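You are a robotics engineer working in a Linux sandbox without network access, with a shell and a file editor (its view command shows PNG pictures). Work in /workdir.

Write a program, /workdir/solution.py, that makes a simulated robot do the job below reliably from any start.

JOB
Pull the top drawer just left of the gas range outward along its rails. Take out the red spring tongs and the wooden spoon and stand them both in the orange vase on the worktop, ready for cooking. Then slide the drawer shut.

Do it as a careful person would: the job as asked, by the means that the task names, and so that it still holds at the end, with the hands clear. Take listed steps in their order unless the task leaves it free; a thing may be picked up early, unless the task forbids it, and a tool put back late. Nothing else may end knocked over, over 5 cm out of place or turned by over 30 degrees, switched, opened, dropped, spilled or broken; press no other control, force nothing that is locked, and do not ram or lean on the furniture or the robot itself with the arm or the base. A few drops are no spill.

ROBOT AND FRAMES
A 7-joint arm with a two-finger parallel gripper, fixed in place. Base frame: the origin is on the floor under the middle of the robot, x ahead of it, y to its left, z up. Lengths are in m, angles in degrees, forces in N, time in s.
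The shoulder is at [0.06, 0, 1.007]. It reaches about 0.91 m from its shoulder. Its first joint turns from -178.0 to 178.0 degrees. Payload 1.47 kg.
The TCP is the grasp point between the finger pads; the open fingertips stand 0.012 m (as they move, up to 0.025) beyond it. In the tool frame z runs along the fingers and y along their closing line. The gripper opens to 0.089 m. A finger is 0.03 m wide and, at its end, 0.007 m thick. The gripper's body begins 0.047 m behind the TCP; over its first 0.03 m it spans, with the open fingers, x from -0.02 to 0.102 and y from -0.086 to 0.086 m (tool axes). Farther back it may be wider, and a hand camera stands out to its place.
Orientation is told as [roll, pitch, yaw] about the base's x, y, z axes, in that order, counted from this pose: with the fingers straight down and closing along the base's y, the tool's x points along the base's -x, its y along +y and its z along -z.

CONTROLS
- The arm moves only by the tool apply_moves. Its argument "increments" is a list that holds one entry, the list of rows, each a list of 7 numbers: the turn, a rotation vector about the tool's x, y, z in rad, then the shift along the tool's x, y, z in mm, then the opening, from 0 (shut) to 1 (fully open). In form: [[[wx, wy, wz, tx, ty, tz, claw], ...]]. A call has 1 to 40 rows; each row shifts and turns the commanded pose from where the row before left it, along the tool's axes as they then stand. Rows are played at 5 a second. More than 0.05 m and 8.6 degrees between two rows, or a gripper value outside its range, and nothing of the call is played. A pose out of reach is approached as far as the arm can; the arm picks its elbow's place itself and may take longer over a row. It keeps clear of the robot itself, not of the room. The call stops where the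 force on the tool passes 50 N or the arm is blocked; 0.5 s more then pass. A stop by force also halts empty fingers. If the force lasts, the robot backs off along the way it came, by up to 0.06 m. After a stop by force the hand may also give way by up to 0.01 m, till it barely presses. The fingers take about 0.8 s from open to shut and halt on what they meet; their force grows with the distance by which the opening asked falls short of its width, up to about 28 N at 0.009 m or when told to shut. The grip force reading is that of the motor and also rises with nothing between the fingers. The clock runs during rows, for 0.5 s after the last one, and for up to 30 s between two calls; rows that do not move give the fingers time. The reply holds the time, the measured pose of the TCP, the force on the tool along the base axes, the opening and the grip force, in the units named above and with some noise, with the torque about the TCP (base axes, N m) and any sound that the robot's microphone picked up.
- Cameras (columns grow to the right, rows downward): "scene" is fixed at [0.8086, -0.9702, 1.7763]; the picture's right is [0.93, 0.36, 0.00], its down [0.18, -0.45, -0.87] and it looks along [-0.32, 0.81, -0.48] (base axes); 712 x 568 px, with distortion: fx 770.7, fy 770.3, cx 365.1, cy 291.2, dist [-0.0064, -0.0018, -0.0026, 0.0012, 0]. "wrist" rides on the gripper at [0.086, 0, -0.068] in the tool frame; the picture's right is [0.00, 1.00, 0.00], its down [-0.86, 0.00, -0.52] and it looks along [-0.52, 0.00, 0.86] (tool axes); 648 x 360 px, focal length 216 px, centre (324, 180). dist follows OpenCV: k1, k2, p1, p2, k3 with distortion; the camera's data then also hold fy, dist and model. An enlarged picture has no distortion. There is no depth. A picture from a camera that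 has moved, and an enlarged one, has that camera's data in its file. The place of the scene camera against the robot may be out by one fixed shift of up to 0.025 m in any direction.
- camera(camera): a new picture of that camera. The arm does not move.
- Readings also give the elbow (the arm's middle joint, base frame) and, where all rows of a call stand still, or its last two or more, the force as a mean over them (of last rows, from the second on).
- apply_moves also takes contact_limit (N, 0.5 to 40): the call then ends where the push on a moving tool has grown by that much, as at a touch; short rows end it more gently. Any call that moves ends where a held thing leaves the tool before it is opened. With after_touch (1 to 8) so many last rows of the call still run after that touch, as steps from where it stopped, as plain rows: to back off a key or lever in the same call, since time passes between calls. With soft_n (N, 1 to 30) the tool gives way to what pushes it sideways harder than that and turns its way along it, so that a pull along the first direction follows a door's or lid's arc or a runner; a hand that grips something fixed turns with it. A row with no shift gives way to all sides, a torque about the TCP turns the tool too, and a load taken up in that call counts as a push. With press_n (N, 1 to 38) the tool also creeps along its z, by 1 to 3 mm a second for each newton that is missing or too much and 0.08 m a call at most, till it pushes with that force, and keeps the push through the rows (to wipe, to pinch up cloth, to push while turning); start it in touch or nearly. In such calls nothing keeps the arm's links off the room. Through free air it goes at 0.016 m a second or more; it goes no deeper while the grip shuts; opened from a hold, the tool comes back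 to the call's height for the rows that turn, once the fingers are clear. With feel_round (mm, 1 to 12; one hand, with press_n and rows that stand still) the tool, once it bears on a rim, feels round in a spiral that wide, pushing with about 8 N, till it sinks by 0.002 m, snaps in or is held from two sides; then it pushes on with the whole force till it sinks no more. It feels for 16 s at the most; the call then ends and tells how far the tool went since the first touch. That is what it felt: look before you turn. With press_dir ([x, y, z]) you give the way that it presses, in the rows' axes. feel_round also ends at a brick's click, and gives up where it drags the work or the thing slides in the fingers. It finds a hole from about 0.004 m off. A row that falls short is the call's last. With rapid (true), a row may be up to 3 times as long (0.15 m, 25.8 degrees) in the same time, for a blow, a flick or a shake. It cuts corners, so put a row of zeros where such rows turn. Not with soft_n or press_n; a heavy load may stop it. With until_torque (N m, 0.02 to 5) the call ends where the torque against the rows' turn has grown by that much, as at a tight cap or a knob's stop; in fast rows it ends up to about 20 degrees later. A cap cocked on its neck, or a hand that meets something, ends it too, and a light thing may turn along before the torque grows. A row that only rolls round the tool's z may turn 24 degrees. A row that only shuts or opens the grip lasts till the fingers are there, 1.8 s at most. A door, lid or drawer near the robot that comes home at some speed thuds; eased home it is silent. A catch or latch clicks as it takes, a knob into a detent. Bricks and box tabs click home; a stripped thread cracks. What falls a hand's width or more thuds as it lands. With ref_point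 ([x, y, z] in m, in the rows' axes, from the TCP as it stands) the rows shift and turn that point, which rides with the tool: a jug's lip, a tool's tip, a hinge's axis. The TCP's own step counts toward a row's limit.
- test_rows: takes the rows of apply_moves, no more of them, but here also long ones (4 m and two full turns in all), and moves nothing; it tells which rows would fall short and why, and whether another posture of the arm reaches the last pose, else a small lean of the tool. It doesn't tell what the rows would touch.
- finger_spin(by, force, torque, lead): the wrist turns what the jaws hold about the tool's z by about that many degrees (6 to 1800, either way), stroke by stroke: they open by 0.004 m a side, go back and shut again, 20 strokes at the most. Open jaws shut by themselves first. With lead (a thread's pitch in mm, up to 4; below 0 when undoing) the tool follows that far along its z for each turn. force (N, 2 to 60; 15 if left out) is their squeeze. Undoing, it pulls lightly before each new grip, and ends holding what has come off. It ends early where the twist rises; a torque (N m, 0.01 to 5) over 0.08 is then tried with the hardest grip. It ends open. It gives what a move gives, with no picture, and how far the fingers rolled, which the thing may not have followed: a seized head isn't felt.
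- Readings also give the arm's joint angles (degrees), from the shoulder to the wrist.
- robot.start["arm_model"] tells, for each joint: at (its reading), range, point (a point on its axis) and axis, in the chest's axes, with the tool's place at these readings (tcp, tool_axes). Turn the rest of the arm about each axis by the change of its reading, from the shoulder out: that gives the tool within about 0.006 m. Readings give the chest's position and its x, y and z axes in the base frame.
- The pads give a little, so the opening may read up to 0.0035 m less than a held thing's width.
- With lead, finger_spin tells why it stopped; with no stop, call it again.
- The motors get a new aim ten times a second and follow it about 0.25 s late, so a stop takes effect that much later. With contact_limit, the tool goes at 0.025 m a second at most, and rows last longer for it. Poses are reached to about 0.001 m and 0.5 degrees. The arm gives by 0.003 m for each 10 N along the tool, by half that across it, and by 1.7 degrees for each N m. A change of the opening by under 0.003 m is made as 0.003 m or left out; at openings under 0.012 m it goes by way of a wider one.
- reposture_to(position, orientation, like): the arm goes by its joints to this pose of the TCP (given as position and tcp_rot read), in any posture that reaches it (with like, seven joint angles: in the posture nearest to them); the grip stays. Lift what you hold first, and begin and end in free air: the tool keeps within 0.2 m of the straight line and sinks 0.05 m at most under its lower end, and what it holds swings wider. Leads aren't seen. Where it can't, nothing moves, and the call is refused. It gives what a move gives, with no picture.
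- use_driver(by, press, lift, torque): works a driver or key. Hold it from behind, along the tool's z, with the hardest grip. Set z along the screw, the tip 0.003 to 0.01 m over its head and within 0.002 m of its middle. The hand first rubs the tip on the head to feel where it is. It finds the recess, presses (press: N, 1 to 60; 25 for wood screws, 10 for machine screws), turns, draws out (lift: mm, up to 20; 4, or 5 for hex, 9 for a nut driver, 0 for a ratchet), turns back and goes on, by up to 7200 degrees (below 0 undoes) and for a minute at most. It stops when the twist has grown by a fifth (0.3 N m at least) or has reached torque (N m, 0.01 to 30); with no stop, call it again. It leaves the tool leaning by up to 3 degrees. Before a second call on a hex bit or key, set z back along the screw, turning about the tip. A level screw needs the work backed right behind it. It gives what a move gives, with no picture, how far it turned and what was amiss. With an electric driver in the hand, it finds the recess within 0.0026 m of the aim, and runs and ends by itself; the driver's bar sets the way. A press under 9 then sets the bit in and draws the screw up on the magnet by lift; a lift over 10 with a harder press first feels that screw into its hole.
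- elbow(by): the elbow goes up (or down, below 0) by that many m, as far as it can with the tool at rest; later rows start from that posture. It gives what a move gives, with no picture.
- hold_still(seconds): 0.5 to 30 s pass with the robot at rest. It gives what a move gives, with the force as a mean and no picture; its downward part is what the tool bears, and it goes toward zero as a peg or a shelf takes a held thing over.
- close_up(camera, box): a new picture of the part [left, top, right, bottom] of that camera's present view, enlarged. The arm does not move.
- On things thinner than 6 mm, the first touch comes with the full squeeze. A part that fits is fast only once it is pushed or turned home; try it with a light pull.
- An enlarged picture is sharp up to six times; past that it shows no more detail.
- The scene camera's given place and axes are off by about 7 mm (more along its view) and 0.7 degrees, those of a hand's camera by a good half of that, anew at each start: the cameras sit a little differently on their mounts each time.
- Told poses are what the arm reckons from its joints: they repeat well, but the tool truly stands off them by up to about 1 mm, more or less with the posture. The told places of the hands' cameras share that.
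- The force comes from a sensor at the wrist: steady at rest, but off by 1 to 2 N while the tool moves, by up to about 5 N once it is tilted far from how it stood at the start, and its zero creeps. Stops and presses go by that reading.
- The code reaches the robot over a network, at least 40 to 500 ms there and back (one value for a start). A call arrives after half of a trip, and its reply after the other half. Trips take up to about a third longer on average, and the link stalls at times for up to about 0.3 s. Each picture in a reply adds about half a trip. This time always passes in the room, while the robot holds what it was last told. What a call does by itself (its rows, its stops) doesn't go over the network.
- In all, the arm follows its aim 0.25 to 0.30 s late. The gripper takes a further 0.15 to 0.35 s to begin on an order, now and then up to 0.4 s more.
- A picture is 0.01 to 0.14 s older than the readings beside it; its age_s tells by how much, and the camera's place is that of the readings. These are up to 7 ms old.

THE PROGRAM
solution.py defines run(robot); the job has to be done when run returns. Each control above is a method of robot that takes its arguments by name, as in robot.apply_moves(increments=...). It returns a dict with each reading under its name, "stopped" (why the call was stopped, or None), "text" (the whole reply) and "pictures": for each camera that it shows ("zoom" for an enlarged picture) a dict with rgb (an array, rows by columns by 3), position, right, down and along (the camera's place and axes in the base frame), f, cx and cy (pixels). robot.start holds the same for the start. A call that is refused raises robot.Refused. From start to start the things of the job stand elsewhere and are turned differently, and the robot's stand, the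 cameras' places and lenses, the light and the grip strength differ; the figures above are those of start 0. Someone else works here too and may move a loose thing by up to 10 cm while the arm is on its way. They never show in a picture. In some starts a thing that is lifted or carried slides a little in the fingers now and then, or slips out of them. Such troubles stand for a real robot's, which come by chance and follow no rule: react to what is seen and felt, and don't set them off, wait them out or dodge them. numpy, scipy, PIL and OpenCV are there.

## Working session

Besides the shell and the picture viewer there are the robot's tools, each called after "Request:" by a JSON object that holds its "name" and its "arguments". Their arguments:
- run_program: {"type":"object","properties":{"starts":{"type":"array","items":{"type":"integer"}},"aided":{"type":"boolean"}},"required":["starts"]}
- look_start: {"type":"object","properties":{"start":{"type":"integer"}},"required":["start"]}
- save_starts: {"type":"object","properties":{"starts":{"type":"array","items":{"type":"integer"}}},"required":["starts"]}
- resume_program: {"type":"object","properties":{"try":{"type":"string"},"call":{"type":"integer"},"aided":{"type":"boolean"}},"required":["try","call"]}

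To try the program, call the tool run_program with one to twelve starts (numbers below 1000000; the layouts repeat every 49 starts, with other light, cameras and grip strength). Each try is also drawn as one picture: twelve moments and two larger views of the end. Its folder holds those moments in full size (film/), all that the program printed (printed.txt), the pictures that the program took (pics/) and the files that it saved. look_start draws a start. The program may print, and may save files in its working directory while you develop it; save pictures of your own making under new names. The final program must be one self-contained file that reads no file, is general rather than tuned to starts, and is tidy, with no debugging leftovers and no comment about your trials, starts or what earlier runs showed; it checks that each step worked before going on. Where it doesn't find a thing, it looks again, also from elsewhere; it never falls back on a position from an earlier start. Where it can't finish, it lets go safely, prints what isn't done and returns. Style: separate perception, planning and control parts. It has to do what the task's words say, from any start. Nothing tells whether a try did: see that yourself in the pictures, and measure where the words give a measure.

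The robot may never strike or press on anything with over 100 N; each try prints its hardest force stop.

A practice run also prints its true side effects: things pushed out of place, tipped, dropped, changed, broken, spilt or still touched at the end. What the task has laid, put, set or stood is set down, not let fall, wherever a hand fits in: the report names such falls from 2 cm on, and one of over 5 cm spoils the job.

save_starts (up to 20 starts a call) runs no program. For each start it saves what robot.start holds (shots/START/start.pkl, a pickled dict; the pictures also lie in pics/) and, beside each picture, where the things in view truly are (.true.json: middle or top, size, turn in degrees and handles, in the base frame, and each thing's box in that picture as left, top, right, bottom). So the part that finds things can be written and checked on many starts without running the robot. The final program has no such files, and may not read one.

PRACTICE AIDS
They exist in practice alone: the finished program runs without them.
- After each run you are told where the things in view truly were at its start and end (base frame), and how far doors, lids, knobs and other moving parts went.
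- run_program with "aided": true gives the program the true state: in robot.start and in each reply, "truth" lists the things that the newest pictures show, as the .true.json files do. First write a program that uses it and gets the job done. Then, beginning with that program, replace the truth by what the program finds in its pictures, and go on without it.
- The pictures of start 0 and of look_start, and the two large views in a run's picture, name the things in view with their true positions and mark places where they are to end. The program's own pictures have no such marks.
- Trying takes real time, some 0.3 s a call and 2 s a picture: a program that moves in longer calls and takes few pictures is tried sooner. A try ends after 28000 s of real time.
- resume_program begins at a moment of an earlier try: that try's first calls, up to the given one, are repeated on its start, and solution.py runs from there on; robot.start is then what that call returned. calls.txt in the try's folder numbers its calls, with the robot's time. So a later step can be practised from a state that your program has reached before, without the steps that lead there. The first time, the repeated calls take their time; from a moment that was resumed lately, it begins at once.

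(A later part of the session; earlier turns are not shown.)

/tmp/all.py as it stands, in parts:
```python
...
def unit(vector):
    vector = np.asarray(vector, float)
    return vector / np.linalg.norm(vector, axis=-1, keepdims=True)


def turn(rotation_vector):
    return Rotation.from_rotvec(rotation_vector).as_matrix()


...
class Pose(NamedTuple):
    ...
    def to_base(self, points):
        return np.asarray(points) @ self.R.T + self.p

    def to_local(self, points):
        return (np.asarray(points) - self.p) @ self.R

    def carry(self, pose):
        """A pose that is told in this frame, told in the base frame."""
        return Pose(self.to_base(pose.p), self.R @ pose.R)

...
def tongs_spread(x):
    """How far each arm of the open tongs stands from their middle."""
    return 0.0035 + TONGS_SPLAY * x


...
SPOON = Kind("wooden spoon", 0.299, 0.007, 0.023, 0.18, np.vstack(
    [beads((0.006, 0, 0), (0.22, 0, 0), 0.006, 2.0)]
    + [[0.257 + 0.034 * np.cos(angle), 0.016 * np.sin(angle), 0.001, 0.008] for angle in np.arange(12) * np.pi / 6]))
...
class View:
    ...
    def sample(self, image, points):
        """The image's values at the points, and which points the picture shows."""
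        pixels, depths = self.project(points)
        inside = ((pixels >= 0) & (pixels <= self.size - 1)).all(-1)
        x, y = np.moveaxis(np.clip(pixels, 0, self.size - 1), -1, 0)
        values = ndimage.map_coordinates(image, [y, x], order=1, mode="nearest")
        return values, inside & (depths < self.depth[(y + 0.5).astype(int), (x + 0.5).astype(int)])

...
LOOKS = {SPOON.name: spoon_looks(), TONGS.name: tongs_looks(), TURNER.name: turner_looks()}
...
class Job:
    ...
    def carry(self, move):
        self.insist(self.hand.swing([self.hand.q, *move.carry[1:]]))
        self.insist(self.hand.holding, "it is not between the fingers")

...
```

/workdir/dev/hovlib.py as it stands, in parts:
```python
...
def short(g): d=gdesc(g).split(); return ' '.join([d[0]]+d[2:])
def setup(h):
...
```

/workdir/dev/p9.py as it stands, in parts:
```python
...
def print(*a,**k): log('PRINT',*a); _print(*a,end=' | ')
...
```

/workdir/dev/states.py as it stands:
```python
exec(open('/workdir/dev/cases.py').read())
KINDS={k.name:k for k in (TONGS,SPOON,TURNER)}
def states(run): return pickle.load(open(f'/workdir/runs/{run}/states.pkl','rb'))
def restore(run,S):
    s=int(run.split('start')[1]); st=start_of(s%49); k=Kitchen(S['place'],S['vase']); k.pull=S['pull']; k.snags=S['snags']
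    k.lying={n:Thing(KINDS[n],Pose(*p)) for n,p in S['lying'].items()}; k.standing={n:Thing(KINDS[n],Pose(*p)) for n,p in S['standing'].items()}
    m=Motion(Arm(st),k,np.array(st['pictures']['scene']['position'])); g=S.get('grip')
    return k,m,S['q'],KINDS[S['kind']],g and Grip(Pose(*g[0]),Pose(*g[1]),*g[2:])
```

View /tmp/v/a.png

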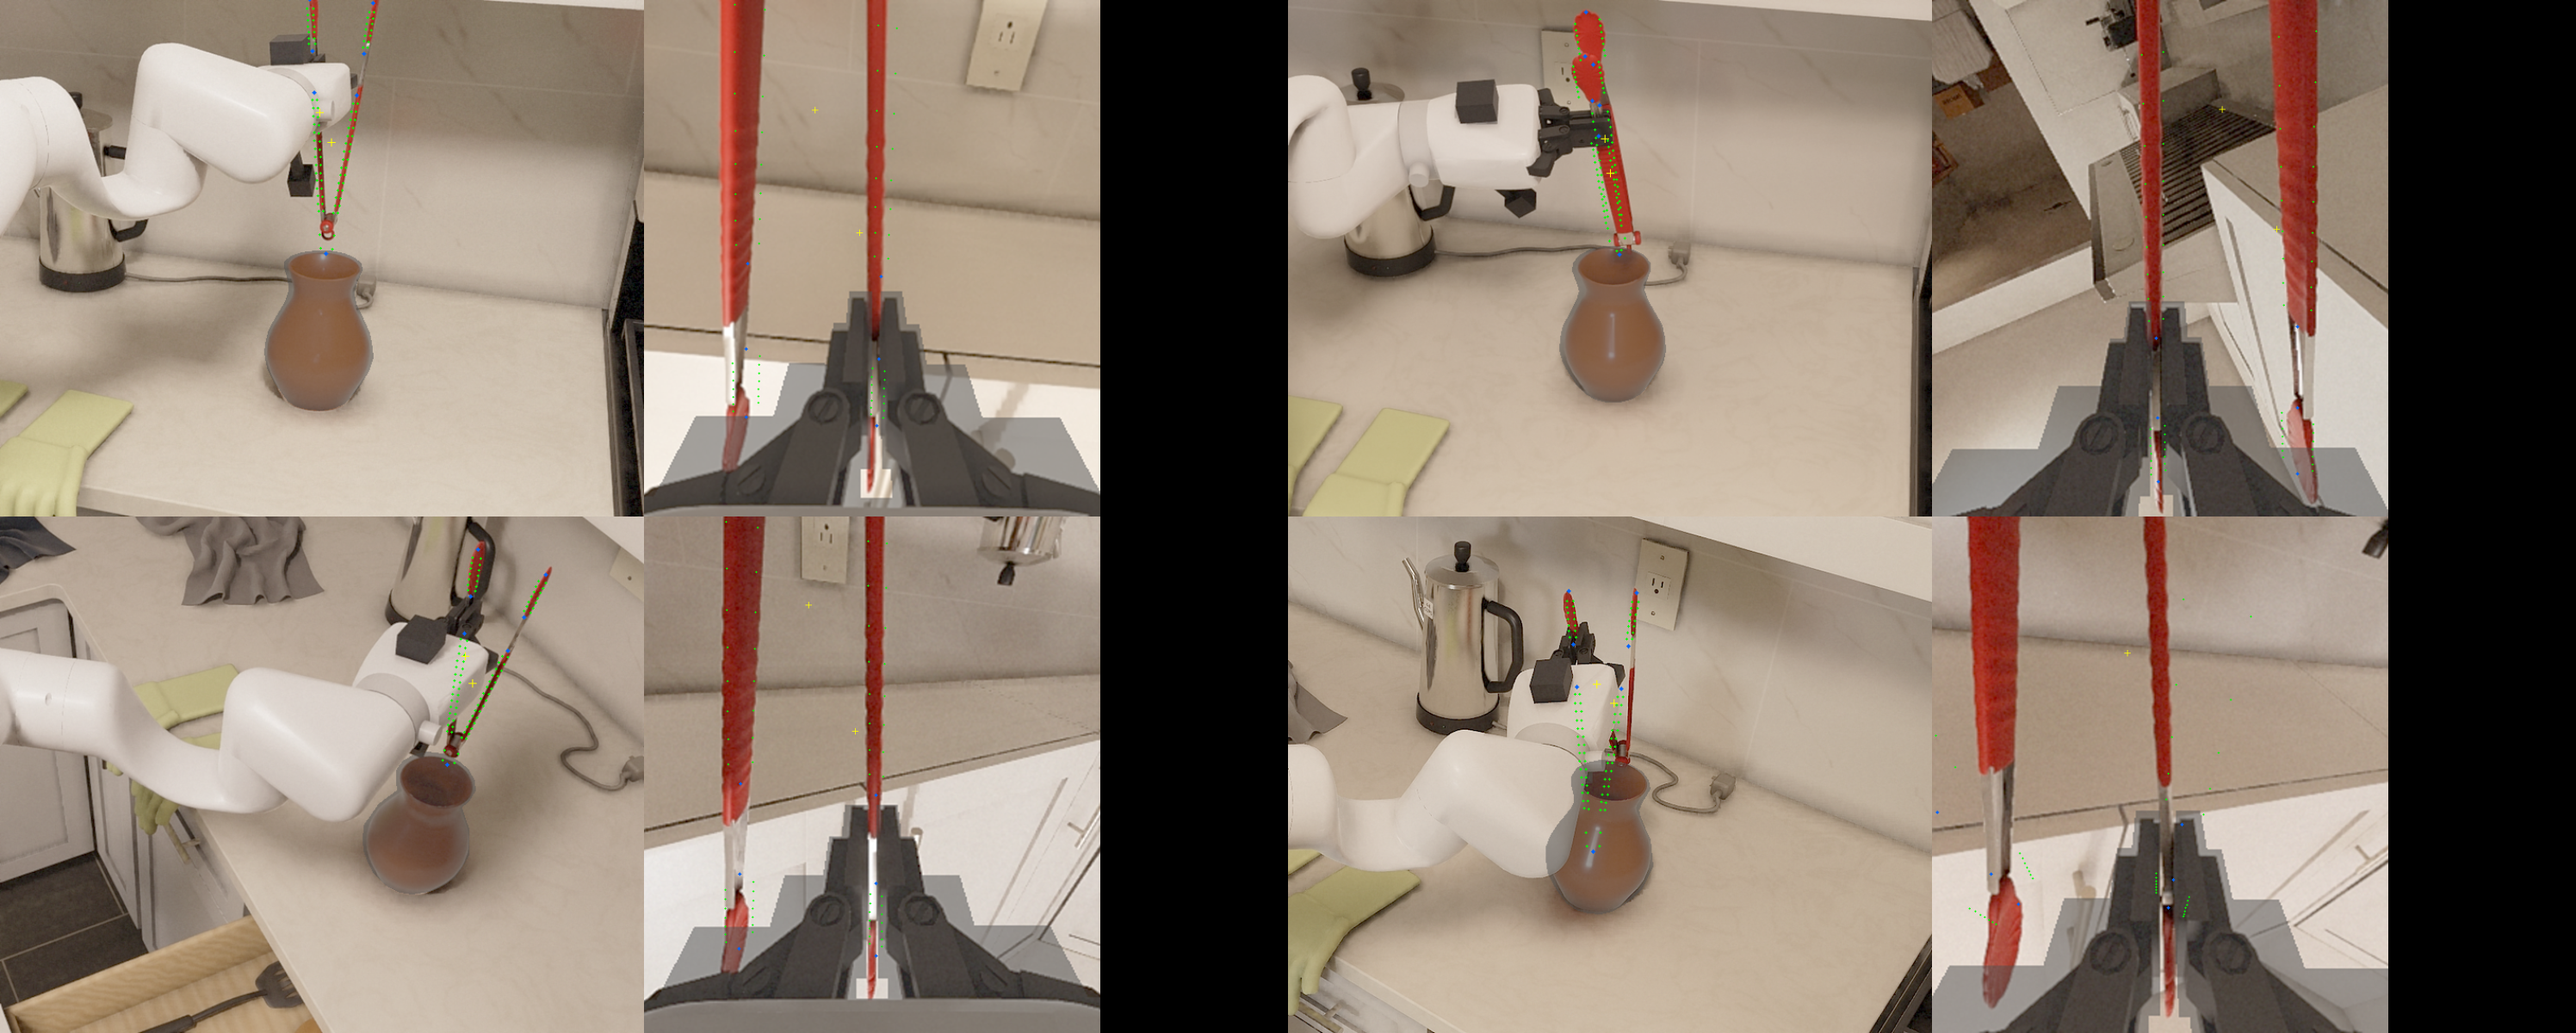

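```bash
cd /workdir && cat >> dev/hovlib.py <<'EOF'
HS=[h for h in H if 'stand' in h['plan']]
MARKS={'tongs':np.array([[.117,0,0],[.149,.0145,0]]),'wooden spoon':np.array([[.09,0,0],[.1495,0,.002]])}
def truth_pose(kind,tool,g,t):
    from scipy.optimize import least_squares
    pin=np.array([0,0,g.held.to_base([np.dot(-g.held.p,g.held.R[:,0]),0,0])[2]])
    def P(n):
        T=turn(n[3:6]); return tool.carry(Pose(pin+n[:3]+T@(g.held.p-pin),T@g.held.R))
    r=least_squares(lambda n:np.r_[(P(n).to_base(MARKS[kind.name])-[t['handles'][0],t['centre']]).ravel()/.0008,n/[.03,.0005,.0025,.02,.3,.05]],np.zeros(6),x_scale=.01)
    return P(r.x),r.x
EOF
cat > /tmp/t20.py <<'EOF'
exec(open('/workdir/dev/hovlib.py').read())
np.set_printoptions(linewidth=220,suppress=True)
seen=set()
def edges(W,im,P,x,y0,span):
    c=np.array([x,y0,0]); ac=unit(np.cross(P.to_local(W.camera.p)-c,[1,0,0])); ac*=np.sign(ac[1])
    ys=np.arange(-span,span,.0001); v,sh=W.sample(im,P.to_base(c+ys[:,None]*ac))
    if not sh.all(): return np.nan,np.nan,ac
    d=np.gradient(ndimage.gaussian_filter1d(v,2)); return ys[np.argmax(d)]*1e3,ys[np.argmin(d)]*1e3,ac
for h in HS:
    kind,tool,W,Z,g,vase,t=setup(h); key=(h['run'],h['plan'])
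    if key in seen or tool.p[2]<1.25: continue
    seen.add(key); P,n=truth_pose(kind,tool,g,t); im=LOOKS[kind.name].colour(*W.logs)
    print(h['run'][9:],kind.name[0],short(g),'n',np.r_[n[:3]*1e3,np.degrees(n[3:])].round(1),'w%.1f'%(W.width*1e3))
    if kind is SPOON:
        xs=np.r_[np.arange(.10,.21,.02),np.arange(.22,.3,.01)]; E=np.array([edges(W,im,P,x,0,.011 if x<.21 else .03)[:2] for x in xs])
        print('     ',' '.join('%d:%.1f(%.1f)'%(x*1e3,e[1]-e[0],e.mean()) for x,e in zip(xs,E) if e[0]==e[0]))
    else:
        xs=np.r_[np.arange(.10,.18,.02),np.arange(.235,.28,.01)]
        for side in (-1,1):
            E=[edges(W,im,P,x,side*tongs_spread(x),.014) for x in xs]
            print('     ',side,' '.join('%d:%.1f(%.1f;%.2f)'%(x*1e3,e[1]-e[0],(e[0]+e[1])/2,e[2][2]) for x,e in zip(xs,E) if e[0]==e[0]))
EOF
OMP_NUM_THREADS=1 python3 /tmp/t20.py
```

```text
57 t L215 t10 c-1 r0 n [-2.6  0.1  0.8  0.1 -2.5  1.7] w5.0
      -1 120:4.5(-0.9;0.05) 140:4.2(-0.6;0.03) 160:3.9(-0.6;0.01)
      1 120:8.5(0.4;0.35) 140:8.2(0.8;0.37) 160:7.9(1.1;0.38) 235:8.3(0.5;0.44) 245:9.2(0.3;0.45)
57 w L190 t30 c1 r0 n [-1.9  0.1  1.   0.   0.1  0.5] w10.8
      230:41.1(3.7) 240:48.8(1.9) 250:50.9(1.5) 260:50.8(1.1) 270:48.0(0.5) 280:42.5(-0.4) 290:30.5(-0.9)
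59 t L195 t-10 c1 r0 n [-1.1 -0.  -1.2  0.  -0.2  0.3] w3.9
      -1 235:9.7(-1.5;-0.55) 245:12.8(-1.2;-0.56) 255:16.6(-1.2;-0.56) 265:17.6(-1.2;-0.57) 275:14.0(-1.2;-0.58)
      1 235:3.7(-1.3;-0.02) 245:3.6(-1.2;-0.01) 255:4.0(-1.1;-0.00) 265:4.0(-1.2;0.01) 275:3.4(-1.3;0.02)
60 t L215 t10 c-1 r0 n [-0.1  0.1  0.9  0.1 -1.8  2.7] w5.6
      -1 120:6.8(-1.8;0.13) 140:5.0(-1.8;0.11) 160:5.8(-2.1;0.08)
      1 120:10.0(-1.1;0.44) 140:10.2(-0.9;0.46) 160:9.7(-0.5;0.47) 235:8.8(-0.8;0.53)
60 w L200 t-10 c-1 r0 n [-0.  -0.   0.3 -0.   0.1 -0.4] w11.6
      120:0.6(-7.3) 140:0.8(-7.4) 160:-1.9(6.2)
61 t L195 t-0 c-1 r0 n [ 0.1 -0.   0.7  0.  -2.1  0.1] w4.0
      -1 100:8.4(-1.8;-0.31) 120:8.5(-2.0;-0.33) 140:8.2(-2.2;-0.36) 160:8.4(-2.3;-0.38)
      1 100:3.9(-1.1;0.01) 120:3.9(-1.0;0.03) 140:4.1(-0.9;0.06) 160:4.1(-0.9;0.08)
61 w L200 t10 c1 r0 n [ 4.4 -0.   3.7  0.   1.9  0.5] w10.3
      220:25.7(0.1) 230:39.7(0.1) 240:46.3(0.2) 250:49.1(0.2) 260:49.9(0.4) 270:47.5(0.3) 280:40.8(0.4) 290:29.6(0.5)
64 t L195 t-0 c-1 r0 n [-0.4  0.   1.   0.2 -4.6  0.2] w3.9
      -1 100:5.9(-1.3;0.01) 120:4.3(-1.1;-0.02) 140:4.5(-1.0;-0.05) 160:3.5(-0.5;-0.07)
      1 120:9.7(0.3;0.36) 140:8.5(1.0;0.38) 160:8.4(1.2;0.40) 235:3.0(2.8;0.48)
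64 w L200 t-10 c-1 r0 n [ -1.1  -0.1   3.   -0.  -10.3  -0.1] w11.3
      100:12.3(-0.3) 120:11.0(0.2) 140:10.6(0.1) 160:10.3(-0.1) 180:9.5(0.0)
65 t L195 t10 c1 r0 n [ 1.   0.1  0.4 -0.  -0.7 -0.7] w4.0
      -1 235:13.5(-2.0;-0.67) 245:19.6(-3.3;-0.68) 255:20.9(-2.2;-0.68) 265:20.1(-2.1;-0.69) 275:16.2(-1.3;-0.70)
      1 235:3.8(-0.9;-0.06) 245:4.0(-1.4;-0.05) 255:4.5(-1.5;-0.03) 265:4.6(-1.7;-0.02) 275:3.5(-1.7;0.00)
68 t L195 t-0 c-1 r0 n [ 4.9  0.  -0.2 -0.  -5.2  0.3] w4.0
      -1 120:8.4(-0.6;-0.34) 140:8.4(-0.6;-0.36) 160:8.2(-0.5;-0.38)
      1 100:3.9(0.4;-0.02) 120:4.2(0.5;0.00) 140:4.5(0.5;0.03) 160:4.1(0.6;0.05)
70 t L195 t-10 c-1 r24 n [ 2.3 -0.2 -0.4 -0.  -3.5 -1.1] w3.9
      -1 120:8.8(1.0;-0.38) 140:8.5(0.1;-0.40) 160:7.9(-0.8;-0.42) 235:8.2(-1.6;-0.50) 245:8.4(-2.2;-0.51) 255:7.8(-3.0;-0.52) 265:7.4(-4.6;-0.53)
      1 120:4.1(2.5;0.05) 140:4.1(1.9;0.07) 160:3.6(1.5;0.10)
71 t L195 t10 c-1 r0 n [-5.2  0.   0.5  0.1 -5.2  0.2] w3.9
      -1 100:3.6(-1.0;0.02) 120:3.8(-0.8;-0.00) 140:5.8(-1.8;-0.02) 160:2.7(-0.3;-0.04)
      1 100:7.7(0.8;0.28) 120:7.7(0.8;0.30) 140:7.1(0.9;0.32) 160:7.0(1.0;0.34)
71 w L200 t-10 c-1 r0 n [ 1.3 -0.   0.9 -0.   1.1 -0.5] w12.0
      100:11.2(0.3) 120:11.0(0.1) 140:10.7(-0.1) 160:9.9(-0.2)
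72 t L215 t-0 c-1 r0 n [ 3.3 -0.1 -0.1  0.  -9.6 -3.6] w5.7
      -1 140:9.6(0.5;-0.44) 160:9.3(-0.1;-0.46) 235:10.2(-0.0;-0.52) 245:10.2(-0.4;-0.53)
      1 140:3.8(2.0;-0.03) 160:3.7(1.4;-0.01)
72 t L195 t10 c-1 r0 n [-3.3 -0.3 -1.3  0.   1.3 -2.2] w3.9
      -1 100:8.4(2.5;-0.36) 120:8.2(1.6;-0.38) 140:8.3(0.6;-0.40) 160:8.0(-0.6;-0.42)
      1 100:3.9(3.9;-0.04) 120:4.1(3.1;-0.01) 140:3.7(2.4;0.01) 160:3.8(1.5;0.04)
72 w L200 t30 c1 r0 n [ 5.5  0.2 -1.7 -0.1 -1.9 -1.1] w10.9
      230:50.3(3.0) 240:50.5(0.2) 250:52.3(-0.2) 260:56.3(1.4) 270:52.5(0.4) 280:45.1(-0.6) 290:31.4(-1.4)
76 t L195 t-0 c-1 r0 n [ 5.8 -0.1 -1.  -0.  -1.6 -1.2] w4.0
      -1 120:8.4(1.0;-0.36) 140:8.2(0.5;-0.38) 160:8.2(-0.0;-0.40) 235:8.7(0.1;-0.47)
      1 120:4.0(1.5;0.03) 140:4.2(1.2;0.06) 160:4.2(0.9;0.09)
76 w L200 t-10 c-1 r0 n [-3.  -0.2  0.  -0.1  0.7 -0.7] w10.8
      100:11.1(0.5) 120:11.0(0.4) 140:10.5(0.3) 160:10.5(0.1)
76 w L190 t-10 c-1 r0 n [ 5.  -0.2 -0.3 -0.1 -0.7 -1.3] w10.8
      100:11.1(1.4) 120:10.7(1.0) 140:10.6(0.9) 160:10.3(0.6)
76 w L200 t10 c1 r0 n [ 1.3  0.1 -0.6  0.  -0.6 -0.6] w10.8
      230:38.4(0.5) 240:46.2(0.2) 250:49.7(-0.2) 260:50.5(-0.2) 270:48.5(-0.3) 280:43.2(-0.2) 290:33.0(-0.5)
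77 t L195 t-10 c-1 r24 n [ 3.8 -0.1  1.1  0.  -2.6 -1.2] w4.0
      -1 100:7.8(0.8;-0.32) 120:10.0(0.1;-0.34) 140:10.3(-0.8;-0.36) 160:10.2(-1.4;-0.39) 235:6.5(-1.8;-0.46) 245:5.6(-2.2;-0.47) 255:7.7(-4.3;-0.48) 265:8.0(-5.3;-0.49)
      1 100:4.1(1.3;0.03) 120:4.4(0.8;0.06) 140:4.6(0.5;0.09) 160:4.2(-0.0;0.11)
```

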